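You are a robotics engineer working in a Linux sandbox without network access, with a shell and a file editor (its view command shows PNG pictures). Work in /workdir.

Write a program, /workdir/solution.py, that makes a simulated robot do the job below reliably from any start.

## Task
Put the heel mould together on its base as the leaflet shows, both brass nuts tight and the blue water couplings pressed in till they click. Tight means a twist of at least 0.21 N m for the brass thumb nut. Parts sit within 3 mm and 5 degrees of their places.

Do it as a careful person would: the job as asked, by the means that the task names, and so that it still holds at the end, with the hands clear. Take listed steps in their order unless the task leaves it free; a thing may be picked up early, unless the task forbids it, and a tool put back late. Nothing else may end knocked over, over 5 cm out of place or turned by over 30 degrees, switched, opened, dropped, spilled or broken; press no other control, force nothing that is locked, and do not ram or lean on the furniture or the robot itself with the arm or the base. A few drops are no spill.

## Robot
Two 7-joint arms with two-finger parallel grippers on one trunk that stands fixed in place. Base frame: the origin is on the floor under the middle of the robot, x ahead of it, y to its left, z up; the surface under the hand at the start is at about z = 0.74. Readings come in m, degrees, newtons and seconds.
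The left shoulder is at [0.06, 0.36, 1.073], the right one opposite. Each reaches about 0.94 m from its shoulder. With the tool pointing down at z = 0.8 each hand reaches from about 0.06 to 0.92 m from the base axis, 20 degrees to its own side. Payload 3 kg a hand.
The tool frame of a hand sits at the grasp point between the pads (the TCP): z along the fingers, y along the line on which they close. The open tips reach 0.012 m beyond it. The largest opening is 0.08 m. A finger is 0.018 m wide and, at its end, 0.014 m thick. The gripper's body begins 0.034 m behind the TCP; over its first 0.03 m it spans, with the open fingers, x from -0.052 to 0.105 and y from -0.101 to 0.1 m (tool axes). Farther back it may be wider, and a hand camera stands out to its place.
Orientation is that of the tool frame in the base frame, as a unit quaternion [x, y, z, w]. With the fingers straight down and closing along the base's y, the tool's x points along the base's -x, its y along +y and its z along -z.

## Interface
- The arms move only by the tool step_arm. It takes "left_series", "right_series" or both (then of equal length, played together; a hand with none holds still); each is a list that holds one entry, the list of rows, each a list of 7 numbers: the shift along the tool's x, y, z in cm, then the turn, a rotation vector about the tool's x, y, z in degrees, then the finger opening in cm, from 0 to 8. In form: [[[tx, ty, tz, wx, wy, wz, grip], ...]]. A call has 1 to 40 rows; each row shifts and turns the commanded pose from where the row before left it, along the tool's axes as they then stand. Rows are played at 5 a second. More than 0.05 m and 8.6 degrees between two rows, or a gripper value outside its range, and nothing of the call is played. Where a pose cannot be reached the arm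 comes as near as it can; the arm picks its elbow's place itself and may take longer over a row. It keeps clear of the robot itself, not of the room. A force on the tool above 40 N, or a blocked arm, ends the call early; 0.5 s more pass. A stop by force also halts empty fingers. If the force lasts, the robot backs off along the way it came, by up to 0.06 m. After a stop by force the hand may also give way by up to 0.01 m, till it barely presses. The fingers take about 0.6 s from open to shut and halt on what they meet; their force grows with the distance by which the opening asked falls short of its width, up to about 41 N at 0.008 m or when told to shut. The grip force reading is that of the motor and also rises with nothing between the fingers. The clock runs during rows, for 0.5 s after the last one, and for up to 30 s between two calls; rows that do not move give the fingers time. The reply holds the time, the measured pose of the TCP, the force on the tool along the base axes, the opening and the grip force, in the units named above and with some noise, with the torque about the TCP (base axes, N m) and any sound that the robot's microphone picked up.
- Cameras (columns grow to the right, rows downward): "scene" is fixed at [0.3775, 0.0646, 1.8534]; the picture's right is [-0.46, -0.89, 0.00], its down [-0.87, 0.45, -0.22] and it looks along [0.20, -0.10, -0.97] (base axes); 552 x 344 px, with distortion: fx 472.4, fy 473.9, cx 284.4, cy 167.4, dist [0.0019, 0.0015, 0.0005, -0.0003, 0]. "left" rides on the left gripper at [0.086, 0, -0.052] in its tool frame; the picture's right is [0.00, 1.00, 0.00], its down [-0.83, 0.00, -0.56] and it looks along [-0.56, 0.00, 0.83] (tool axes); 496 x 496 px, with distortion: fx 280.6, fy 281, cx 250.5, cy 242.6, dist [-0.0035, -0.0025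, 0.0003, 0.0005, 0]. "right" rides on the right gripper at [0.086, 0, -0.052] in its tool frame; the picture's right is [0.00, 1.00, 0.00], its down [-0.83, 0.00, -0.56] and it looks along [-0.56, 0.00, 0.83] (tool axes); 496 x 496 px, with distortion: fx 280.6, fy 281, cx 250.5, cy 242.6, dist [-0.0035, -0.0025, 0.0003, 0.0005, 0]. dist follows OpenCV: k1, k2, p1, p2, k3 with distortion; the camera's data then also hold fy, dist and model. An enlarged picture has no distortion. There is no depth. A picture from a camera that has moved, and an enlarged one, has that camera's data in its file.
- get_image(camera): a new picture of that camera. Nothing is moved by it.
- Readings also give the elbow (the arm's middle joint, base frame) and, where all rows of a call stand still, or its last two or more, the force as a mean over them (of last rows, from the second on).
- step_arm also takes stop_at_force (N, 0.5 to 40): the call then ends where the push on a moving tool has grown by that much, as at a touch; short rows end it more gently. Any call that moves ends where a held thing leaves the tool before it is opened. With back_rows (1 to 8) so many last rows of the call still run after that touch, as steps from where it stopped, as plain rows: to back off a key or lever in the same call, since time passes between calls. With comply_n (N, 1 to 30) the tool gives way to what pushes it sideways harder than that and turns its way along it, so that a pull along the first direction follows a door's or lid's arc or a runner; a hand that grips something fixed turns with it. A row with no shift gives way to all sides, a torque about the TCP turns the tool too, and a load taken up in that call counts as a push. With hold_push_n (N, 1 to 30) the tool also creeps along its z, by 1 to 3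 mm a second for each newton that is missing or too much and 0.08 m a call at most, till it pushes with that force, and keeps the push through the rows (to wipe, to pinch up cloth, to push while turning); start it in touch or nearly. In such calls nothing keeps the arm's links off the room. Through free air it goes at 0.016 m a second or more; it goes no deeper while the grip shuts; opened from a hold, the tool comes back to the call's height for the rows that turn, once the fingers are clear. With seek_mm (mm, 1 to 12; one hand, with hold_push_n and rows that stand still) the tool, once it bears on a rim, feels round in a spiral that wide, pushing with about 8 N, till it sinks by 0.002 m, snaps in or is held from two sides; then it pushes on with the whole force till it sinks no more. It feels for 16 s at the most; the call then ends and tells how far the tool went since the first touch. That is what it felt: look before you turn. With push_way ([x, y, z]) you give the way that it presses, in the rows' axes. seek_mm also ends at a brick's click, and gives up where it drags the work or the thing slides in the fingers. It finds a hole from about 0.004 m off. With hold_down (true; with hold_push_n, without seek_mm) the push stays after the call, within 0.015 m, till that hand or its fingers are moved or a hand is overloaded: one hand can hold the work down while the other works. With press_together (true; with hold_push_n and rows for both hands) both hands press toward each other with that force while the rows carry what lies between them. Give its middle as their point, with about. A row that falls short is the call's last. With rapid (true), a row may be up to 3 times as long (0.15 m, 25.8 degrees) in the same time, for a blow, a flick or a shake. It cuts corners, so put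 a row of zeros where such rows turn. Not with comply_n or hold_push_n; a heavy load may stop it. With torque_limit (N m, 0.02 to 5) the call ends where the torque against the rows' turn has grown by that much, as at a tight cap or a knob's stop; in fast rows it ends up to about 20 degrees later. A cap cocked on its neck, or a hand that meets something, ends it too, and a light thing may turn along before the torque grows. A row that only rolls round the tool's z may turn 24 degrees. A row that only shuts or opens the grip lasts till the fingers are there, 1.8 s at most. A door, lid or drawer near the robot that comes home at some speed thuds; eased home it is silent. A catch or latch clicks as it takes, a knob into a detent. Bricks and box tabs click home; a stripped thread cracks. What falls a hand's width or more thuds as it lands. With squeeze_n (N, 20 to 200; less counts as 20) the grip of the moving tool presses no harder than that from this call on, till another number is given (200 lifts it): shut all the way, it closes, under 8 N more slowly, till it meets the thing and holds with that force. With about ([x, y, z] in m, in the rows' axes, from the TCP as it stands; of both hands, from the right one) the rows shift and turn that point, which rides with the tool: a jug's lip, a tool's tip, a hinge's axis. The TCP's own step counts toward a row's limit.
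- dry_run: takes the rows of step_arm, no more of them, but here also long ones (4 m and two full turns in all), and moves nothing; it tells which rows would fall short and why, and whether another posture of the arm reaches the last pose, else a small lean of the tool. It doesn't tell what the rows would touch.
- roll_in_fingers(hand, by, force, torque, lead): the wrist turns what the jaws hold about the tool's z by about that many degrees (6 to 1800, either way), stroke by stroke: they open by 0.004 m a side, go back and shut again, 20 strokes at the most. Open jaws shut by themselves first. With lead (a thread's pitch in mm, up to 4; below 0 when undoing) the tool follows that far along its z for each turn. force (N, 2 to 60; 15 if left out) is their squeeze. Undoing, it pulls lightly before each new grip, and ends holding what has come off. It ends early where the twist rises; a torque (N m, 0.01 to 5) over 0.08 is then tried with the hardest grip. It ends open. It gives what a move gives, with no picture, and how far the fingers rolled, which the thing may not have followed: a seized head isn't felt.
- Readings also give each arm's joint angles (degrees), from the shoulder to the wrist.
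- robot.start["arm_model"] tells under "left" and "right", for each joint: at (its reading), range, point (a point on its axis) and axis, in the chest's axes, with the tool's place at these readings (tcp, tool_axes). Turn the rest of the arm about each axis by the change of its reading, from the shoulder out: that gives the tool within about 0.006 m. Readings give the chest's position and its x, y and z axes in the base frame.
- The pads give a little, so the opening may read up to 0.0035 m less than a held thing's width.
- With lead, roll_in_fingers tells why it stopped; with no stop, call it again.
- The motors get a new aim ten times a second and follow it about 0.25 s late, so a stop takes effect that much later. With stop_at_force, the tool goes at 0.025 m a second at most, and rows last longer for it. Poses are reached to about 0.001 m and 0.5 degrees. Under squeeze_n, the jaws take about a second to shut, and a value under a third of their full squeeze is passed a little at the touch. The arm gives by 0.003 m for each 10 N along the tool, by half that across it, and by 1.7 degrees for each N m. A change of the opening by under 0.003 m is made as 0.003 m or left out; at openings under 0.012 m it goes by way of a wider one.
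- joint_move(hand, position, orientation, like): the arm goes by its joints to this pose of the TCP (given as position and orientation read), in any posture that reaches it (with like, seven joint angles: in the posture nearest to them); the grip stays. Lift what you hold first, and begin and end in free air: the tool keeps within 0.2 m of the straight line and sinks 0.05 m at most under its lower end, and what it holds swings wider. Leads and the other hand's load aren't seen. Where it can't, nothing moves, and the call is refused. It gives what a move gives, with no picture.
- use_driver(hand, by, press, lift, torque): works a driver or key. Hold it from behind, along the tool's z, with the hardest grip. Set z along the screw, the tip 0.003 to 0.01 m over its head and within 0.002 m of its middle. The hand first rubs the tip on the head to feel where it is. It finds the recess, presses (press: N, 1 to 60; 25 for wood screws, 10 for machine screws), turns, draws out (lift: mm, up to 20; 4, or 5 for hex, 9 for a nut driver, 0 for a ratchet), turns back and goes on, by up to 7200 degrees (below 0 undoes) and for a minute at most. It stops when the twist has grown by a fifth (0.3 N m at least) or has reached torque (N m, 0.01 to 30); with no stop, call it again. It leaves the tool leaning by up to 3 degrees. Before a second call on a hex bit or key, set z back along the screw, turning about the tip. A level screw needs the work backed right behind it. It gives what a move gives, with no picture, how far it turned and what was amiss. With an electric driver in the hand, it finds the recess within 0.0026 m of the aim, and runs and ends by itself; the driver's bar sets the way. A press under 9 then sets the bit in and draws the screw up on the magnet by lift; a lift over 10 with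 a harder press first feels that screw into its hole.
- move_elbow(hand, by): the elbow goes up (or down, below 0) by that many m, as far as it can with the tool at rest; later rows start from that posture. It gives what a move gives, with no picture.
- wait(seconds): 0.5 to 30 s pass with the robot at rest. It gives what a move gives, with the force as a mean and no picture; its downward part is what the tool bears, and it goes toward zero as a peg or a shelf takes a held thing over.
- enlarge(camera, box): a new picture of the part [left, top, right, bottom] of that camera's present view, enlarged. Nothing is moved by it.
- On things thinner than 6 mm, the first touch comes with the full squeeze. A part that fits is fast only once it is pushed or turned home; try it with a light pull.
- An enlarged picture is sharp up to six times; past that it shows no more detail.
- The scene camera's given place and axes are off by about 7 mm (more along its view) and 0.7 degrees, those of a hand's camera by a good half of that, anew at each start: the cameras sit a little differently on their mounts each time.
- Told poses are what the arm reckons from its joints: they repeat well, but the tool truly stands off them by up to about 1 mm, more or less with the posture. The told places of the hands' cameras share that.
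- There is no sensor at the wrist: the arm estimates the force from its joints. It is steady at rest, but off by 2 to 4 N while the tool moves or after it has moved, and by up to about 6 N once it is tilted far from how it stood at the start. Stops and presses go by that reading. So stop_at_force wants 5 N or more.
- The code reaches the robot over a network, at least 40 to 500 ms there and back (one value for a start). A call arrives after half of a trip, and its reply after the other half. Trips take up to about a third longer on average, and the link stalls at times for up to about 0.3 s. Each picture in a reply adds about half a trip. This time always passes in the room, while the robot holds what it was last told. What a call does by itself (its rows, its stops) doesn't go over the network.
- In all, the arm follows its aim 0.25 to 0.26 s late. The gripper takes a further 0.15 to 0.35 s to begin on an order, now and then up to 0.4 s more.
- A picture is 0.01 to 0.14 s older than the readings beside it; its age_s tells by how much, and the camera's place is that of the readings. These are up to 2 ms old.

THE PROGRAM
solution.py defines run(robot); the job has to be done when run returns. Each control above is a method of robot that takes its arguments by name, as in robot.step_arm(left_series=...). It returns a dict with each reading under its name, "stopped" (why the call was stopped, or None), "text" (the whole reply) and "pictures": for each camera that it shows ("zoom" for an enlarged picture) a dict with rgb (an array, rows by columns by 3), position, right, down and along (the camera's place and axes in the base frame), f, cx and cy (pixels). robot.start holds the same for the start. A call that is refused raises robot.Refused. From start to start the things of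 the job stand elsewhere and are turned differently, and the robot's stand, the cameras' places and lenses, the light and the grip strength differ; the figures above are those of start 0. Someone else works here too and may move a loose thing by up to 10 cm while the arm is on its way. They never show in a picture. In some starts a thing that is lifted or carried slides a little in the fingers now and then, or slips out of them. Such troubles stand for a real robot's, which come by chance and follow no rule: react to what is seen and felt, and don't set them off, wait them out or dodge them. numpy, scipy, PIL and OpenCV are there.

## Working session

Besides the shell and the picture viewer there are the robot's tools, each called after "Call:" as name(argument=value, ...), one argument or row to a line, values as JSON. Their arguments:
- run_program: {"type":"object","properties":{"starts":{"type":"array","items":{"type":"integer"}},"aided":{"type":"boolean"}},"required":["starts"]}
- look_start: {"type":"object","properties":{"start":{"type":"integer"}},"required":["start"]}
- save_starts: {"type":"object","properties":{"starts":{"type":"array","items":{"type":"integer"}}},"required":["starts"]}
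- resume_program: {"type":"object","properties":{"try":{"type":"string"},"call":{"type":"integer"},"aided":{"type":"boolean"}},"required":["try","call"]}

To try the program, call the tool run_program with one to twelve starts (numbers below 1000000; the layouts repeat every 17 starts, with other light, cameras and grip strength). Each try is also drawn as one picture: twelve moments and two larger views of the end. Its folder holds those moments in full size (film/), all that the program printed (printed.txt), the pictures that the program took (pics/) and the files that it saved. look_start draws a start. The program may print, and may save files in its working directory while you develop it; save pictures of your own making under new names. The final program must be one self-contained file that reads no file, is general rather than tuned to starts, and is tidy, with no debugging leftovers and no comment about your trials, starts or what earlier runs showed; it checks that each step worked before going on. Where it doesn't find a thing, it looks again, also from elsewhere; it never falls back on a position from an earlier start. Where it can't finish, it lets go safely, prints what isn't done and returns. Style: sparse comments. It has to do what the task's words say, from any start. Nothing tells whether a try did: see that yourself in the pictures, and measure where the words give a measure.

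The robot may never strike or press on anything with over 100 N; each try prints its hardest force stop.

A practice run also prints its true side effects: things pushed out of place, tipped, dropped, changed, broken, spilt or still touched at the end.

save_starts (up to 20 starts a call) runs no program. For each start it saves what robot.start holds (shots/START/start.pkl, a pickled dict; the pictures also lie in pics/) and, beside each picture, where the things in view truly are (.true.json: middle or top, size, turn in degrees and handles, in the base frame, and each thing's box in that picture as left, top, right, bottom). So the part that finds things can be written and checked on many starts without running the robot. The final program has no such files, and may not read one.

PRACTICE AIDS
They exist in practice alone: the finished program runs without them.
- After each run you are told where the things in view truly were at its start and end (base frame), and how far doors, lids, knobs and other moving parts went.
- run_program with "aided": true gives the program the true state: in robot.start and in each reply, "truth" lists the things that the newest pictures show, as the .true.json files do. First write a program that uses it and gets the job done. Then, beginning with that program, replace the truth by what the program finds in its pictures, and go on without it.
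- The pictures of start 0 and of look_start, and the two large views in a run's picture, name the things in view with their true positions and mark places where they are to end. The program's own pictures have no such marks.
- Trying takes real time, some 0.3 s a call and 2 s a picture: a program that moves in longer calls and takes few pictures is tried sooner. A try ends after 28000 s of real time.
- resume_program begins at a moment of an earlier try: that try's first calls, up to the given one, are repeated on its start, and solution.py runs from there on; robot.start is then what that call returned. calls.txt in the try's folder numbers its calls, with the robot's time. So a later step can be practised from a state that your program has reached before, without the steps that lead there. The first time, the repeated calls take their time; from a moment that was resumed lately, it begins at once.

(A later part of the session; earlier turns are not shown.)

View /workdir/v/a.png

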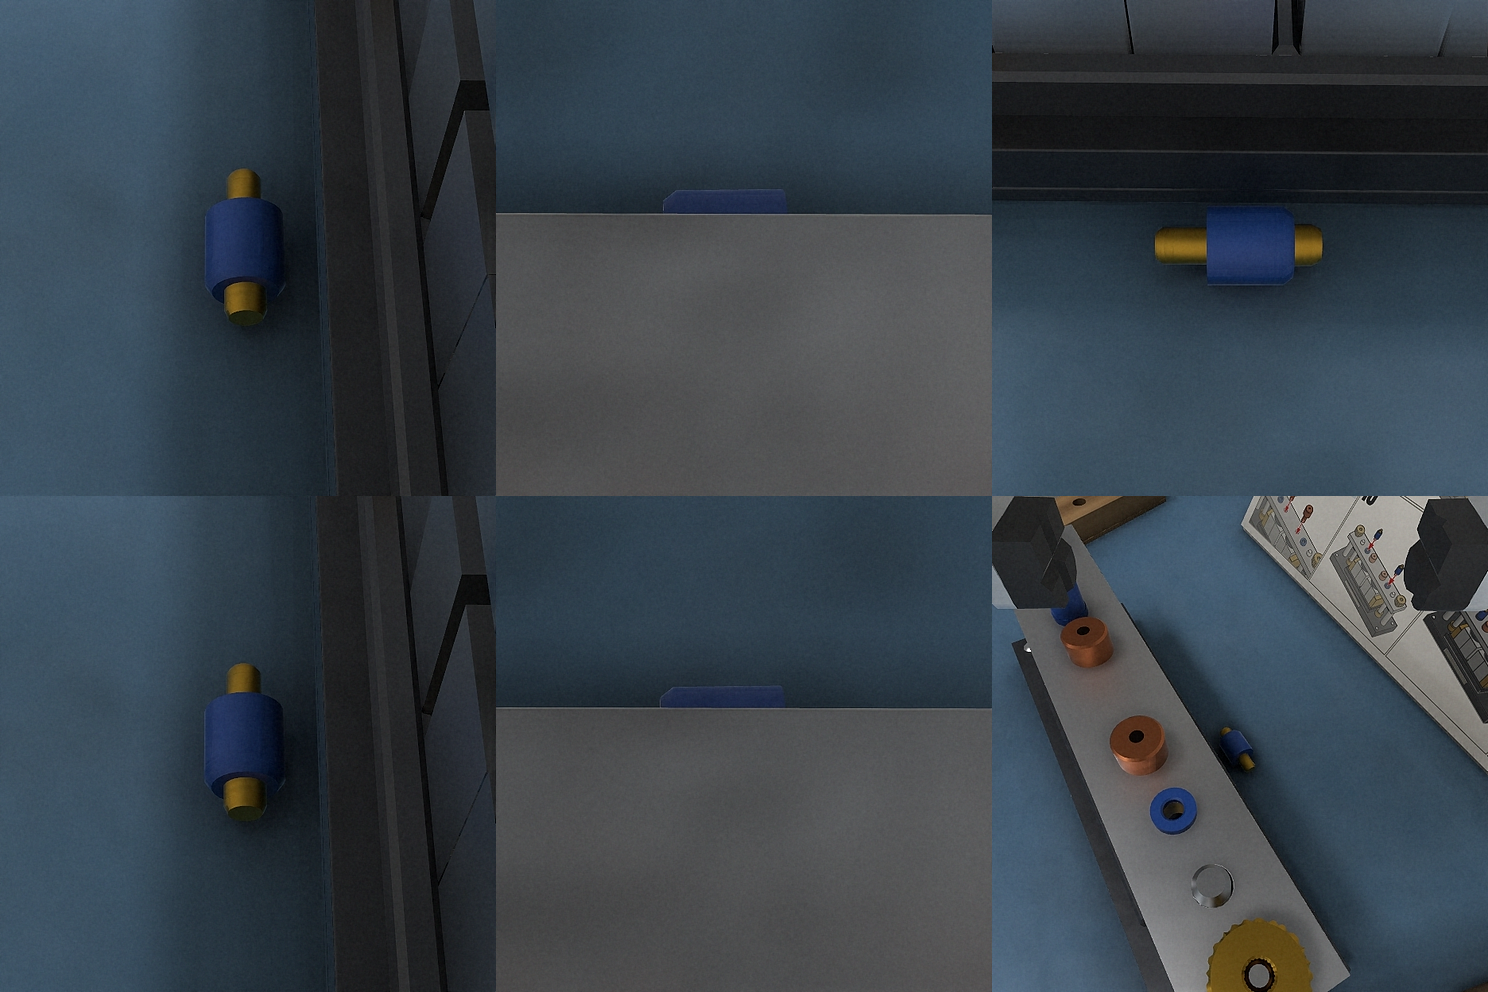

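```bash
cd /workdir && ls && wc -l src/* && cat src/h_job.py
```

```text
S17
__pycache__
all.sh
build.sh
cl.py
dev.py
e1.py
e10.py
e11.py
e12.py
e13.py
e14.py
e15.py
e2.py
e3.py
e30.py
e4.py
e5.py
e6.py
e7.py
e8.py
e9.py
ed.py
ends.py
final.py
g1.py
k1.py
k2.py
k3.py
k4.py
lg.sh
lib0.py
m1.py
m2.pkl
m2.py
m3.py
m4.py
m5.py
m6.py
meas.py
mk.sh
mont.py
mv.sh
off.py
ortho.py
p1.py
p2.py
p3.py
p4.py
par.sh
pics
res.sh
rot.py
runs
shots
sim.py
sim2.py
sm.sh
solution.py
src
src_v10
src_v5
src_v6
src_v7
src_v8
src_v9
start0
t1.py
t10.py
t11.py
t12.py
t13.py
t14.py
t2.py
t3.py
t30.py
t31.py
t32.py
t33.py
t34.py
t4.py
t5.py
t6.py
t7.py
t8.py
t9.py
tmp.pkl
unused.py
v
   236 src/a_geom.py
    48 src/a_note.py
   118 src/b_parts.py
   192 src/c_arm.py
   274 src/d_sight.py
   440 src/e_bench.py
   353 src/f_plan.py
   471 src/g_work.py
   276 src/h_job.py
  2408 total


PATIENCE = 7200


class Job:
    def __init__(self, robot):
        state = dict(robot.start)
        self.arms = [Arm(robot, state, side) for side in ('left', 'right')]
        self.bench = Bench(self.arms)
        self.planner, self.worker = Planner(self.bench, self.arms), Worker(self.bench, self.arms)

    def halves(self, arm, pose):
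        self.worker.travel(arm, pose)
        return [arm.view(5, 30, 295, 320), arm.view(200, 30, 490, 320)]

    def find_base(self):
        views = []
        for x, y in ((0.5, 0), (0.6, 0.2), (0.55, -0.15), (0.42, 0.1)):
            views += self.halves(self.arms[0], Pose(attitude(0, 8), (x, y, TABLE + 0.4)))
            for pose in slabs(views, DARK, 90, 300, 22, np.arange(-45, 46, 2.5), 3):
                pose = settle(BASE, pose, views[-2:], Relief.BARE, 8, (-2, 0, 2), LOOSE)
                if judge(BASE, pose, views[-2:], Relief.BARE, 1).good:
                    return Pose(turn(Z, heading(pose.R[:, 0])), (*pose.p[:2], TABLE))
        raise Trouble('the base is not to be seen')

    def sweep(self, base, round_base=False):
        """Pictures of the whole table."""
        views = []
        for arm in self.arms:
            k = arm.sign
            for x, y, lean in ((-0.2, 0.1, 14), (-0.18, 0.31, 14), (0, 0.31, 12), (0.15, 0.3, 6), (0.25, 0.3, -2),
                               (0.14, 0.1, 6), (-0.02, 0.1, 14)):
                with contextlib.suppress(Trouble):
                    views += self.halves(arm, arm.aiming(base((x, k * y, 0)), 0.35, attitude(0, lean)))
            for yaw, lean in ((60, 5), (-80, 5), (-170, 15)) if round_base else ():
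                with contextlib.suppress(Trouble):
                    self.worker.travel(arm, arm.aiming(base((0, k * 0.04, 0.03)), 0.25, attitude(k * yaw, lean)))
                    views += [arm.look(base((0, k * y, 0.03)), 0.2) for y in (0.09, -0.04)]
        return views

    def comb(self, base):
        """Closer pictures of the table, from several sides."""
        return [view for y in (0.33, 0.11, -0.11, -0.33) for x in (0.2, 0.04, -0.12, -0.28)
                for view in self.worker.peer(base((x, y, 0.02)), 0.25, 0.28)]

    def survey(self):
        bench, base = self.bench, self.find_base()
        views = self.sweep(base, True)
        bench.map_table(views)
        bench.base = bench.add(BASE, calibrate(views, base))
        bench.add(LEAFLET, settle(LEAFLET, bench.base.pose.shifted(0.193 * X), views, bench.solids(), 30, (-3, 0, 3)))
        bench.find(views)
        bench.map_clutter(views)
        for _ in self.hunch_looks(4, []):
            bench.map_clutter(views)

    def hunch_looks(self, most, followed, lead=None):
        """Close looks where something like a missing part was seen, the nearer to a lead the sooner."""
        bench = self.bench
        for _ in range(most):
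            hunches = [(merit - (0 if lead is None else np.linalg.norm(point - lead) / 0.1), shape, point)
                       for merit, shape, point in bench.hunches
                       if shape in bench.missing() and all(np.linalg.norm((point - old)[:2]) > 0.02 for old in followed)]
            if hunches:
                _, shape, point = max(hunches, key=lambda hunch: hunch[0])
                note('hunch', shape.name, point.round(3), _)
                followed.append(point)
                views = self.worker.close_views(shape, point)
                bench.find(views)
                yield
                if shape in bench.missing() and views:
                    bench.find_kind(shape, views, 2, [point[:2]])
                    yield

    def base_looks(self, shape, lead):
        """Close looks at the mould, where a part may have fallen into its slot or hardly shows by its colour."""
        bench, base = self.bench, self.bench.base.pose
        for y in sorted((-0.1, 0, 0.1), key=lambda y: np.linalg.norm(base((0, y, 0)) - lead)):
            views = self.worker.peer(base((0, y, 0.05)), 0.22, 0.19, 3)
            bench.review(views)
            for slot in self.empty(self.step()):
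                if slot.shape in bench.missing() and abs(slot.local.p[1] - y) < 0.06:
                    bench.find_in_socket(slot.shape, bench.place_of(slot), views, 0.55)
                    yield
            bench.find(views)
            yield
            if views and abs(base.local(lead)[1] - y) < 0.051:
                bench.find_kind(shape, views, 2, [lead[:2]])
                yield
            if views and shape in (PIN, SEAT, PILLAR):
                bench.find_kind(shape, views, 2, base(grid((-0.036, 0, 0.036), y + np.array((-0.034, 0, 0.034)), [0]))[:, :2])
                yield

    def looks(self, shape, lead, rounds):
        """Looks for a part, first where it was last seen, then all over the table; yields after each."""
        bench, base, followed = self.bench, self.bench.base.pose, []
        for n in range(rounds):
            bench.update(self.sweep(base) if n % 2 else self.comb(base) if n else self.worker.peer(lead, 0.27, 0.32))
            yield
            if n == (0 if bench.by_mould(lead) else 1) and PLATE not in bench.missing():
                yield from self.base_looks(shape, lead)
            yield from self.hunch_looks(4 if n else 1, followed, lead)

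    def search(self, shape, needed=True):
        """A part that is not needed yet is sought less long; it may turn up when other things are moved."""
        bench, known = self.bench, list(self.bench.things)
        lead = np.r_[bench.leads[-1][:2], TABLE + 0.02] if bench.leads else bench.base.pose.p
        bench.leads, bench.sought_at, bench.hunches = [], [lead[:2]], []
        for _ in self.looks(shape, lead, 5 if needed else 4 if bench.by_mould(lead) else 2):
            for thing in bench.loose():
                if thing not in known:
                    known.append(thing)
                    bench.verify(thing, self.worker.close_views(thing.shape, thing.middle))
            if shape not in bench.missing() or bench.riders(bench.base):
                if bench.by_mould(lead) and not bench.missing():
                    bench.review(self.worker.peer(lead, 0.27, 0.32))
                return
        if needed:
            raise Halt(f'the {shape.name} is not to be found')

    def persist(self, done, step, tries):
        """Repeats a step till it is done, whatever goes wrong in it."""
        for _ in range(tries):
            if done():
                return
            if self.arms[0].state['clock'] > PATIENCE:
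                raise Halt('it takes too long')
            try:
                self.unload() if self.worker.held else step()
            except Trouble as trouble:
                print('Retrying:', trouble)
            checkpoint(self)
        if not done():
            raise Halt('too many tries')

    def carry(self, moves):
        move = moves[0]
        try:
            self.worker.transfer(move)
        except Mishap:
            self.planner.failed.append((move.grasp, 0.5))
            raise
        except Trouble:
            self.planner.failed += [(move.grasp, 3), (move.goal.pose @ move.held.inv(), 2)]
            raise

    def unload(self):
        worker = self.worker
        worker.unloads += 1
        moves = self.planner.unloading(worker.move, worker.held) if worker.unloads < 4 else []
        self.carry(moves) if moves else worker.abandon(self.planner.spots(worker.move.thing, worker.unloads)[-1][0])

    def put_aside(self, thing, depth=0):
        """One move toward getting a thing onto a free part of the table."""
        riders = self.bench.riders(thing)
        if riders:
            return self.put_aside(riders[0], depth)
        moves = self.planner.aside(thing)
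        self.carry(moves) if moves else self.make_room(thing, depth)

    def make_room(self, thing, depth=0):
        skin = thing.pose(thing.shape.skin[:300])
        gaps = {t: np.linalg.norm(skin - t.middle, axis=1).min() - t.shape.radius for t in self.bench.loose() if t is not thing}
        near = sorted(gaps, key=gaps.get)[:5]
        for group in [[t] for t in near] + [near[:n] for n in range(2, len(near) + 1)]:
            if depth < 2 and self.planner.can_take(thing, group):
                return self.put_aside(group[0], depth + 1)
        for neighbour in near if thing.shape is PLATE and depth < 2 else ():
            if gaps[neighbour] < 0.025 and neighbour.height >= thing.height - 2 and self.planner.can_take(neighbour):
                return self.put_aside(neighbour, depth + 1)
        drags = self.planner.drags(thing)
        if drags:
            return self.worker.pull(thing, drags[0])
        moves = self.planner.aside_snugly(thing)
        if moves:
            return self.carry(moves)
        self.bench.doubt(thing)
        raise Trouble(f'no grip is found on the {thing.shape.name}')

    def plate_is_near(self):
        return any(self.bench.base.pose.local(p.middle)[0] < 0 and lies_flat(PLATE, p.pose) for p in self.bench.all(PLATE))

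    def turn_over(self, plate):
        """Leaves the plate in the other hand, to be put down with its rings up."""
        moves = self.planner.aside(plate)
        if self.bench.riders(plate) or not moves:
            return self.put_aside(plate)
        self.worker.take(moves[0])
        self.worker.hand_over(self.planner.meetings(moves[0].arm, self.worker.held))

    def fetch_plate(self):
        """Once the blocks stand, there is no room for a hand between them and the leaflet."""
        bench = self.bench
        if not bench.all(PLATE):
            return self.search(PLATE)
        plate = bench.all(PLATE)[0]
        centre = bench.base.pose.local(plate.middle)
        hindering = bench.riders(plate)
        moves = [] if hindering else self.planner.aside(plate)
        if moves:
            return self.carry(moves)
        for thing in bench.loose():
            x, y, _ = bench.base.pose.local(thing.middle)
            if thing is not plate and 0.04 < x < centre[0] and abs(y - centre[1]) < 0.15 + thing.shape.radius:
                hindering.append(thing)
        if hindering:
            return self.put_aside(hindering[0])
        pulls = self.planner.pulls(plate)
        self.worker.pull(plate, pulls[0]) if pulls else self.make_room(plate)

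    def empty(self, slots, tries=3):
        """The slots that are not done, but for those whose part has been given so many tries to make it fast."""
        filled = [thing.slot for thing in self.bench.things if thing.done or thing.tries >= tries]
        return [slot for slot in slots if slot not in filled]

    def step(self):
        """The first step of the leaflet that is not done."""
        return next((step for step in STEPS if self.empty(step)), [])

    def fill(self):
        """One move toward doing that step."""
        bench, slots = self.bench, self.empty(self.step())
        shape = slots[0].shape
        for plate in bench.all(PLATE):
            if plate.pose.R[2, 2] < 0:
                return self.turn_over(plate)
        for thing in bench.things:
            if thing.slot in slots:
                return self.worker.secure(thing)
        loose, strays = [thing for thing in bench.loose() if thing.shape is shape], bench.riders(bench.base)
        if not loose + strays or bench.leads and bench.missing():
            return self.search(shape if shape in bench.missing() else bench.missing()[0], not loose)
        for thing, slot in itertools.product(loose, slots):
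            if shape.alike(thing.pose, bench.place_of(slot)) and not thing.tries:
                thing.pose, thing.slot = shape.nearest(bench.place_of(slot), thing.pose), slot
                thing.fast = shape not in (NUT, COUPLING)
                return self.worker.secure(thing)
        free = [thing for thing in loose if not bench.riders(thing)]
        moves = sorted((move for thing in free for move in self.planner.into(thing, slots)[:1]),
                       key=lambda move: move.cost - 8 * (move.thing in strays))
        strays = [thing for thing in strays if not moves or thing is not moves[0].thing]
        if strays:
            return self.put_aside(strays[0])
        for thing in free:
            if not moves or moves[0].cost > 7:
                moves = sorted(moves + self.planner.by_way_of_table(thing, slots)[:1], key=lambda move: move.cost)
        if moves:
            return self.carry(moves)
        self.make_room(free[0]) if free else self.put_aside(bench.riders(loose[0])[0])

    def assemble(self):
        if not any(thing.slot for thing in self.bench.things):
            self.persist(self.plate_is_near, self.fetch_plate, 25)
        self.persist(lambda: not self.step(), self.fill, 120)

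    def finish(self):
        for _ in range(6):
            with contextlib.suppress(Trouble):
                if self.worker.held:
                    self.unload()
        for arm in self.arms:
            with contextlib.suppress(Trouble):
                self.worker.park(arm)
        undone = self.empty([slot for step in STEPS for slot in step], np.inf)
        print('Not done: ' + ', '.join(slot.name for slot in undone) if undone else 'The mould is assembled.')


def run(robot):
    job = Job(robot)
    try:
        job.survey()
        job.assemble()
    except (Trouble, Halt) as trouble:
        print('Giving up:', trouble)
    job.finish()
```

```bash
cd /workdir && cat src/f_plan.py
```

```text
PAD = np.array([0, 0, 3.3 * MM])
LEANS = (0, *(k * lean for lean in (8, 15, 20, 25, 30, 35, 40, 43, 46, 50, 55, 60) for k in (1, -1)))
SKEWS = (0, -12, 12, -23, 23, -34, 34)
PLATE_LINE = 0.095
BACK = Pose(p=-0.1 * Z)
Goal = collections.namedtuple('Goal', 'cost pose settled slot')
Grips = collections.namedtuple('Grips', 'least arm pose opening R p cost')
Move = collections.namedtuple('Move', 'cost thing arm grasp held opening goal')
Pull = collections.namedtuple('Pull', 'cost arm opening start end')


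def hand_cloud():
    """Points on the shut fingers and on the rest of the hand."""
    clouds = []
    for i, piece in enumerate(hand_pieces(0)):
        pitch, hull = (3 if i in (0, 2) else 5 if i < 8 else 14) * MM, ConvexHull(piece)
        points = []
        for triangle in piece[hull.simplices[hull.equations[:, 2] > -0.5]]:
            n = int(np.linalg.norm(triangle - np.roll(triangle, 1, 0), axis=1).max() / pitch * 1.5) + 1
            points.append(np.array([(a, b, n - a - b) for a in range(n + 1) for b in range(n + 1 - a)]) / n @ triangle)
        points = np.vstack(points)
        clouds.append(np.vstack([piece[hull.vertices], points[np.unique(np.round(points / pitch), axis=0, return_index=True)[1]]]))
    return np.vstack(clouds[:4]), np.vstack(clouds[4:])


FINGERS, PALM = hand_cloud()


def fingers(*openings):
    return np.vstack([FINGERS + np.outer(np.sign(FINGERS[:, 1] + 1e-6 * (np.arange(len(FINGERS)) - len(FINGERS) / 2)), Y) * opening / 2
                      for opening in openings])


def stacked(poses):
    return np.array([pose.R for pose in poses]), np.array([pose.p for pose in poses])


def floors(points, R, p, relief, margins):
    """For many poses of a cloud: how low each can come from above, for each margin (mm) around the things."""
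    _, first, back = np.unique(np.round(np.c_[R[:, :, :2].reshape(-1, 6) * 200, p[:, :2] / (0.5 * MM)]).astype(int), axis=0,
                               return_index=True, return_inverse=True)
    points, found = points.astype(np.float32), []
    for i in np.array_split(first, len(first) // 40 + 1):
        cloud = points @ np.swapaxes(R[i], 1, 2).astype(np.float32) + (p[i] * (1, 1, 0)).astype(np.float32)[:, None]
        cells = relief.cells(cloud)
        found.append(np.transpose([(relief.grown(m)[cells] - cloud[..., 2]).max(1, initial=-1) for m in margins]))
    return TABLE + np.vstack(found)[back.ravel()]


def crowding(points, R, p, relief, cost):
    """Adds to the cost of each pose how close the cloud comes to things; inf where it does not pass."""
    cost = cost.copy()
    for cloud in points[::12], points:
        alive = np.flatnonzero(cost < np.inf)
        if len(alive):
            tight = floors(cloud, R[alive], p[alive], relief, (1, 3, 6)) > p[alive, 2:] - 1.3 * MM
            cost[alive] += np.where(tight[:, 0], np.inf, tight[:, 1:] @ (1.0, 0.4) * (cloud is points))
    return cost


def headroom(forearm, relief):
    return np.minimum(relief.gap(forearm, 28) - 0.058, relief.gap(forearm, 52) - 0.03).min(-1)


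def reach_cost(arm, R, p, relief):
    cost, forearm = arm.posture(R, p)
    return np.where(headroom(forearm, relief) < 0, np.inf, cost)


def closing_ways(shape, pose):
    """Directions, level or nearly, in which the jaws might close on the part."""
    axis = pose.R[:, 2]
    if shape.period:
        ways = [*pose.R.T, *-pose.R.T]
    elif abs(axis[2]) > 0.99:
        ways = [level(degrees) for degrees in range(0, 360, 15)]
    else:
        ways = [turn(axis, degrees) @ unit(np.cross(axis, Z)) for degrees in range(0, 360, 15)]
        ways += [level(heading(axis) + degrees) for degrees in range(0, 360, 15) if degrees % 180 != 90 and shape.radius < 0.022]
    return [way for way in ways if abs(way[2]) < 0.35]


@functools.lru_cache(500)
def pad_places(shape, attitude_):
    """For a part in this attitude, its centre at the origin and the jaws closing along y: the width, and rows of
    a lean, a place of the pads and a cost. A small part with no faces square to the jaws is simply pinched."""
    R = np.reshape(attitude_, (3, 3))
    skin, normals, extra = (shape.skin - shape.centre) @ R.T, shape.normals @ R[1], 0
    along, rows, full = skin[:, 1], [], None
    faces = [skin[(k * along > (k * along).max() - 0.8 * MM) & (k * normals > 0.98) & (np.abs(skin[:, 0]) < 0.05)] for k in (1, -1)]
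    if not min(map(len, faces)):
        faces, extra = [grid(*[(-2 * MM, 0, 2 * MM)] * 3)], 4
    if np.ptp(along) > 0.062 or extra and shape.radius > 0.022:
        return 0, np.zeros((0, 5))
    lo, hi = np.vstack(faces).min(0), np.vstack(faces).max(0)
    offsets = np.arange(-13, 14) * 3 * MM
    pads = grid(offsets[(offsets > lo[0] - 5 * MM) & (offsets < hi[0] + 5 * MM)], [(along.max() + along.min()) / 2],
                np.arange(hi[2] + 8 * MM, max(lo[2] - 4 * MM, hi[2] - 0.04), -1.5 * MM))
    for lean in LEANS:
        borne = np.min([(np.abs((face - pads[:, None]) @ attitude(0, lean)[:, ::2]) < 7.8 * MM).all(2).sum(1) for face in faces], 0)
        full = full or max(1, 0.85 * borne.max())
        cost = extra + 2 * (1 - np.minimum(borne / full, 1)) + abs(lean) / 25 + 0.5 * (lean != 0) + np.abs(pads[:, 0]) / shape.play
        rows.append(np.c_[np.full(len(pads), lean), pads, cost][borne > 0.3 * full])
    return np.ptp(along), np.vstack(rows)


def holds(shape, pose):
    """Tool poses that hold the part, with their costs, by the width that they close on."""
    found = collections.defaultdict(list)
    for way in closing_ways(shape, pose):
        across = unit(np.cross(way, Z))
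        frame = Pose(np.c_[across, way, np.cross(across, way)], pose(shape.centre))
        R = frame.R.T @ pose.R
        width, rows = pad_places(shape, tuple(np.round(R if shape.period else swing(Z, R[:, 2]), 3).ravel() + 0.0))
        if len(rows):
            R = frame.R @ Rotation.from_rotvec(np.outer(np.radians(rows[:, 0]), Y)).as_matrix() @ DOWN
            found[round(width / 0.002) * 0.002].append((R, frame(rows[:, 1:4]) - R @ PAD, rows[:, 4] + 3 * abs(way[2])))
    return {width: [np.concatenate(column) for column in zip(*groups)] for width, groups in found.items()}


def tippings(shape, R, axis):
    """Turns about a level axis after which the part can be let go: the turn, that at which it settles, and a cost."""
    degrees, hull = np.arange(-200, 201), (shape.hull - shape.centre) @ R.T
    height = -(np.outer(np.cos(np.radians(degrees)), hull @ Z) + np.outer(np.sin(np.radians(degrees)), hull @ np.cross(Z, axis))).min(1)
    bends = np.diff(np.sign(np.diff(height)))
    crests = np.r_[-200, degrees[1:-1][bends < 0], 200]
    for rest in degrees[1:-1][(bends > 0) & (np.abs(degrees[1:-1]) < 135) & (np.abs(degrees[1:-1]) > 5)]:
        toward = (rest - crests) * np.sign(rest)
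        for short in (0, 8, 14, 20, 28):
            if short == 0 or short < toward[toward > 0].min() - 9:
                yield rest - np.sign(rest) * short, rest, short / 12 + 6 * (np.abs(toward).min() < 11)


class Planner:
    def __init__(self, bench, arms):
        self.bench, self.arms, self.failed = bench, arms, []

    def grudge(self, R, p):
        """The cost of being near tool poses that have failed."""
        return sum(penalty * (np.linalg.norm(p - pose.p, axis=1) < 0.02) * ramp((R * pose.R).sum((1, 2)), 2.8, 2.98)
                   for pose, penalty in self.failed)

    def grips(self, thing, without=(), suits=None, skews=(0,), room=7 * MM):
        """Batches of ways to take a thing, the likeliest first. Jaws that come at a skew turn a block square as they shut,
        which gains reach but does only for moving it about."""
        shape, lying, batches = thing.shape, squared(thing.shape, thing.pose), []
        around, including = self.bench.relief(thing, *without), self.bench.relief(*without)
        for skew in skews:
            pose = lying.turned(turn(Z, skew), lying(shape.centre))
            for width, (R, p, cost) in holds(shape, pose).items():
                face = np.ptp(pose(shape.skin) @ unit(np.cross(R[0, :, 1], Z)))
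                opening = max(width, np.ptp(lying(shape.skin) @ R[0, :, 1])) + room
                keep = suits(np.swapaxes(R, 1, 2) @ pose.R) if suits else np.ones(len(R), bool)
                if keep.any() and opening < OPEN and abs(skew) < 0.56 * heading((width, face)):
                    R, p, cost = R[keep], p[keep], cost[keep] + self.grudge(R[keep], p[keep]) + abs(skew) / 10
                    for arm in self.arms:
                        total = cost + reach_cost(arm, R, p, including)
                        order = np.argsort(total, kind='stable')[:(total < np.inf).sum()]
                        batches += [(Grips(total[i[0]], arm, pose, opening, R[i], p[i], total[i]), width)
                                    for i in np.split(order, 150 * 2 ** np.arange(10)) if len(i)]
        for grips, width in sorted(batches, key=lambda batch: batch[0].least):
            cost = crowding(fingers(grips.opening, width), grips.R, grips.p, around, grips.cost)
            cost = crowding(PALM, grips.R, grips.p, including, cost)
            yield grips._replace(R=grips.R[cost < np.inf], p=grips.p[cost < np.inf], cost=cost[cost < np.inf])

    def moves(self, thing, goals, batches):
        """For each goal that the thing can be taken to in one grip, the best such move; the best of all comes first."""
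        if not goals:
            return []
        relief, found = self.bench.relief(thing), {}
        (goal_R, goal_p), extra = stacked([goal.pose for goal in goals]), np.array([goal.cost for goal in goals])
        for least, arm, pose, opening, R, p, cost in batches:
            if found and least > min(move.cost for move in found.values()) - extra.min():
                break
            turns = goal_R @ pose.R.T
            z, y = (turns[:, 2] @ R[:, :, k].T for k in (2, 1))
            to, by = np.nonzero((z < -0.48) & (np.abs(y) < 0.36))
            if len(to):
                width = np.ptp(pose(thing.shape.skin) @ R[0, :, 1])
                there = turns[to] @ R[by], np.einsum('nij,nj->ni', turns[to], p[by] - pose.p) + goal_p[to]
                total = cost[by] + extra[to] + reach_cost(arm, *there, relief) + self.grudge(*there) + 0.4 * ramp(there[0][:, 0, 0], -1, 1)
                total = crowding(PALM, *there, relief, crowding(fingers(width + 5 * MM, width), *there, relief, total))
                order = np.argsort(total)[:(total < np.inf).sum()]
                for i in order[np.unique(to[order], return_index=True)[1]]:
                    if to[i] not in found or total[i] < found[to[i]].cost:
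                        grasp = Pose(R[by[i]], p[by[i]])
                        found[to[i]] = Move(total[i], thing, arm, grasp, grasp.inv() @ pose, opening, goals[to[i]])
        return sorted(found.values(), key=lambda move: move.cost)

    def into(self, thing, slots):
        """Moves that take a thing straight to one of the slots."""
        goals = [Goal(0.25 * short, pose.shifted(short * MM * Z), pose, slot) for slot in slots
                 for pose in thing.shape.copies(self.bench.place_of(slot)) for short in slot.shorts]
        most = np.cos(np.radians(1 if thing.shape is NUT else 61))
        return self.moves(thing, goals, self.grips(thing, suits=lambda held: (-held[:, 2, 2] > most) & (np.abs(held[:, 1, 2]) < 0.1)))

    def spots(self, thing, most):
        """Roomy places on the table within easy reach, with their costs."""
        rim = self.bench.rim
        room = cv2.distanceTransform((self.bench.relief(thing).map[::2, ::2] == 0).astype(np.uint8), cv2.DIST_L2, 5) * CELL
        x, y = np.indices(room.shape) * CELL + np.reshape(Relief.LOW, (2, 1, 1))
        merit = np.minimum(room, 0.13) / 0.03 - np.hypot((x - 0.45) / 0.14, y / 0.2) ** 2 - 3 * ramp(rim, 0.12, 0.04)
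        merit = ((merit + 20) * (rim > 0.04) * (room > min(thing.shape.radius, 0.03) + 0.02)).astype(np.float32)
        found = []
        while len(found) < most and merit.max() > 0:
            cell = np.unravel_index(merit.argmax(), merit.shape)
            found.append((np.array([x[cell], y[cell]]), (24.4 - merit[cell]) / 2))
            merit[np.hypot(x - x[cell], y - y[cell]) < 0.06] = 0
        return found

    def free_places(self, thing, turns, most):
        """Goals on free parts of the table. turns: the attitude in which it is let go, that in which it settles, and a cost."""
        shape, goals = thing.shape, []
        for (spot, price), (R, settled, cost) in itertools.product(self.spots(thing, most), turns):
            for yaw in range(0, 360, 15 if len(turns) < 9 else 45):
                goals.append(Goal(price + cost, *(shape.resting(turn(Z, yaw) @ each, spot, TABLE) for each in (R, settled)), None))
        if not goals:
            return []
        R, p = stacked([goal.pose for goal in goals])
        close = floors(shape.skin[:300], R, p, self.bench.relief(thing), (12, 30, 50)) > p[:, 2:] + 2 * MM
        return [goal._replace(cost=goal.cost + 1.5 * near.sum()) for goal, near in zip(goals, close)
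                if not near[0] and self.bench.top[cell_of(goal.pose(shape.skin[:60]))].all()]

    def resting_places(self, thing):
        """Those where it lies as it does now; if it is tilted, in one of the two nearest ways of resting."""
        R = squared(thing.shape, thing.pose).R
        rests = laid(thing.shape, R)
        turns = [(rests[0], rests[0], 0)]
        if angle(rests[0][2], R[2]) > 5:
            turns = [(rest, rest, 1 - rest[2, 2]) for rest in rests[:1 if thing.shape is PLATE else 2]] + [(R, rests[0], 8)]
        return self.free_places(thing, turns, 12 if thing.shape is PLATE else 5)

    def aside(self, thing):
        goals = self.resting_places(thing)
        moves = self.moves(thing, goals, self.grips(thing))
        if thing.shape in (CAVITY, LOCK) and (not moves or moves[0].cost > 8):
            moves = self.moves(thing, goals, self.grips(thing, skews=SKEWS))
        return moves

    def aside_snugly(self, thing):
        """The same with jaws that are hardly wider than the thing."""
        return self.moves(thing, self.resting_places(thing), self.grips(thing, room=4 * MM))

    def tipped(self, thing):
        """Moves onto the table after which a thing stands more nearly upright."""
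        shape, pose = thing.shape, squared(thing.shape, thing.pose)
        ways = [way for way in closing_ways(shape, pose) if 0 <= heading(way) + 1 < 180 and abs(way @ pose.R[:, 2]) + abs(way[2]) < 0.05]
        turns = [(turn(way, at) @ pose.R, turn(way, rest) @ pose.R, cost) for way in ways
                 for at, rest, cost in tippings(shape, pose.R, way) if (turn(way, rest) @ pose.R)[2, 2] > pose.R[2, 2] + 0.5]
        return self.moves(thing, self.free_places(thing, turns, 3), self.grips(thing))

    def unloading(self, move, held):
        """Moves that put down the part in the hand: where it came from if it stood firm there, or on a free spot."""
        thing = move.thing
        back = Goal(0 if lies_flat(thing.shape, thing.pose) or thing.pose.R[2, 2] > 0.99 else 12, thing.pose, thing.pose, None)
        grips = Grips(0, move.arm, thing.pose, move.opening, *stacked([thing.pose @ held.inv()]), np.zeros(1))
        return self.moves(thing, [back] + self.resting_places(thing), [grips])

    def by_way_of_table(self, thing, slots):
        """Moves onto the table from where the thing can be taken to a slot, or else is more nearly upright or can be tipped so."""
        start, found, lying = thing.pose, [], thing.pose.R[2, 2] < 0.9
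        for moves in self.tipped(thing) if lying else [], self.aside(thing):
            tried, good = set(), 0
            for move in sorted(moves, key=lambda move: move.cost - 2 * move.goal.settled.R[2, 2]):
                settled = move.goal.settled
                key = (*np.round(settled(thing.shape.middle)[:2], 2), *np.round(1.5 * settled.R[:, 2]))
                if key not in tried and len(tried) < (8 if found else 20) and good < 3:
                    tried.add(key)
                    thing.pose = settled
                    onward = self.into(thing, slots)
                    if onward or settled.R[2, 2] > start.R[2, 2] + 0.4 or lying and not found and self.tipped(thing):
                        found.append(move._replace(cost=move.cost + (onward[0].cost if onward else 50 - 20 * settled.R[2, 2])))
                    thing.pose, good = start, good + bool(onward)
        return sorted(found, key=lambda move: move.cost)

    def meetings(self, giver, held):
        """Ways for the other hand to take the plate from the side of its rings: that hand, the giver's pose, the grip on the plate."""
        taker, relief, found = self.arms[giver is self.arms[0]], self.bench.relief(), []
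        along = held.local(PAD)[1]
        grips = [Pose(attitude(yaw), (0, along - np.copysign(0.026, along), 0.015)) for yaw in (90, -90)]
        for x, yaw, roll, grip in itertools.product((0.45, 0.52, 0.59), (-20, 0, 20), range(0, 360, 30), grips):
            tool = Pose(swing(-Z, level(yaw - 90 * giver.sign)) @ attitude(roll), (x, 0, TABLE + 0.3))
            hands = (giver, tool), (taker, tool @ held @ grip)
            cost = sum(reach_cost(arm, *stacked([pose, pose @ BACK]), relief).max() for arm, pose in hands)
            found += [(cost, taker, tool, grip)] * bool(cost < np.inf)
        note('  meetings', len(found), np.sort([way[0] for way in found])[:8].round(1))
        return [way[1:] for way in sorted(found, key=lambda way: way[0])]

    def can_take(self, thing, without=()):
        return any(len(grips.cost) for grips in self.grips(thing, without, skews=SKEWS if thing.shape in (CAVITY, LOCK) else (0,)))

    def drags(self, thing):
        """Ways to draw a part out of a tight place, with the shut fingertips pressed on its top; the plate also away from the mould."""
        skin, around = thing.pose(thing.shape.skin), self.bench.relief(thing)
        room = cv2.distanceTransform((around.map < (thing.height + 3) * MM).astype(np.uint8), cv2.DIST_L2, 5)
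        ways = square(32, 2)
        along = np.array([room[around.cells(skin[:200] + share * ways[:, None])] for share in np.linspace(0, 1, 7)]).clip(0, 30)
        gain = along[-1].min(1) + along[-1].mean(1) - along[0].min() - along[0].mean() - np.linalg.norm(ways, axis=1) / 0.02
        if thing.shape is PLATE:
            base = self.bench.base.pose
            gain += 2 * np.sign(base.local(thing.middle)[0]) * ways @ base.R[:, 0] / MM
        gain[((along == 0).mean(2) > (along[0] == 0).mean() + 0.02).any(0)] = 0
        way, crest = ways[gain.argmax()], skin[skin[:, 2] > skin[:, 2].max() - MM]
        marks = crest.mean(0) + np.vstack([np.zeros(3), *(0.6 * thing.shape.radius * level(degrees) for degrees in range(0, 360, 60))])
        crests, starts, costs = np.unique(crest[np.linalg.norm(crest - marks[:, None], axis=2).argmin(1)], axis=0), [], []
        for point, yaw, lean in itertools.product(crests, range(0, 360, 15), (0, 20, -20, 35, -35, 46, -46)):
            R = attitude(yaw, lean)
            for tip in grid([-8.8 * np.sign(R[2, 0])] if lean else (-6, 0, 6), range(-9, 10, 3 + 6 * bool(lean)), [12]) * MM:
                starts.append(Pose(R, point - R @ tip))
                costs.append(abs(lean) / 10 + np.linalg.norm(point - marks[0]) / 0.005 - R @ tip @ unit(way) / 0.01)
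        (R, p), found = stacked(starts), []
        for arm in self.arms if gain.max() > 1.5 else ():
            cost = costs + reach_cost(arm, R, p, around)
            for share in (0, 0.5, 1):
                cost = crowding(np.vstack([fingers(0), PALM]), R, p + share * way, around, cost)
            found += [Pull(cost[i], arm, 0, starts[i], starts[i].shifted(way - 3 * MM * Z)) for i in np.flatnonzero(cost < np.inf)]
        return sorted(found, key=lambda pull: pull.cost)

    def pulls(self, plate):
        """Ways to draw the plate toward the base, with fingers behind its edge or behind one of its rings."""
        base, found = self.bench.base.pose, []
        pose = base.inv() @ PLATE.nearest(plate.pose, base)
        around, including = self.bench.relief(plate), self.bench.relief()
        hooks = [(OPEN, 0.026, 3 * MM, 12 * MM, np.arange(-6, 7) * 0.015), (0, 0.026, 3 * MM, 12 * MM, np.arange(-8, 9) * 0.015),
                 (0, 0.009, 15 * MM, 19 * MM, np.array([-PORT_Y, PORT_Y]) * MM)]

        def behind(along):
            return pose((0, along, 0))[0] - PLATE_LINE
        for (opening, catch, low, high, places), yaw, lean in itertools.product(hooks, (0, 180), LEANS):
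            R, tips, stops, cost = attitude(yaw, lean), fingers(opening), [], []
            height = low - (tips @ R[2]).min()
            x = PLATE_LINE + catch - (tips @ R[0])[tips @ R[2] + height < high].min()
            for along in places:
                feet = along + np.array([-1, 1]) * (opening / 2 + 7 * MM)
                if abs(along) < opening / 2 - 5 * MM:
                    stop, gain = 0, behind(0) + abs(behind(feet[0]) - behind(feet[1]))
                else:
                    inner, gain = min(feet, key=abs), min((behind(np.sign(along) * 0.143) + 0.014) / 2, behind(0))
                    stop = behind(inner) - gain * (1 + abs(inner) / 0.143)
                back = max(map(behind, feet)) + 5 * MM
                stops.append([(x + way, pose((0, along, 0))[1], height) for way in (back, (back + stop) / 2, stop)])
                cost.append(abs(lean) / 25 + abs(along) / 0.05 + (opening == 0) + low / 0.005 - gain / 0.005 if gain > 3 * MM else np.inf)
            stops, Rs, sink = base(stops), np.tile(base.R @ R, (len(stops), 1, 1)), -3.5 * MM * (low > 0.01) * Z
            for arm in self.arms:
                total = np.array(cost)
                for i, relief in enumerate((including, around, around)):
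                    total = total + reach_cost(arm, Rs, stops[:, i], relief) * (i == 0 or 1e-9)
                    total = crowding(np.vstack([tips, PALM]), Rs, stops[:, i], relief, total)
                found += [Pull(total[i], arm, opening, Pose(Rs[i], stops[i, 0] + sink), Pose(Rs[i], stops[i, 2] + sink))
                          for i in np.flatnonzero(total < np.inf)]
        return sorted(found, key=lambda pull: pull.cost)
```

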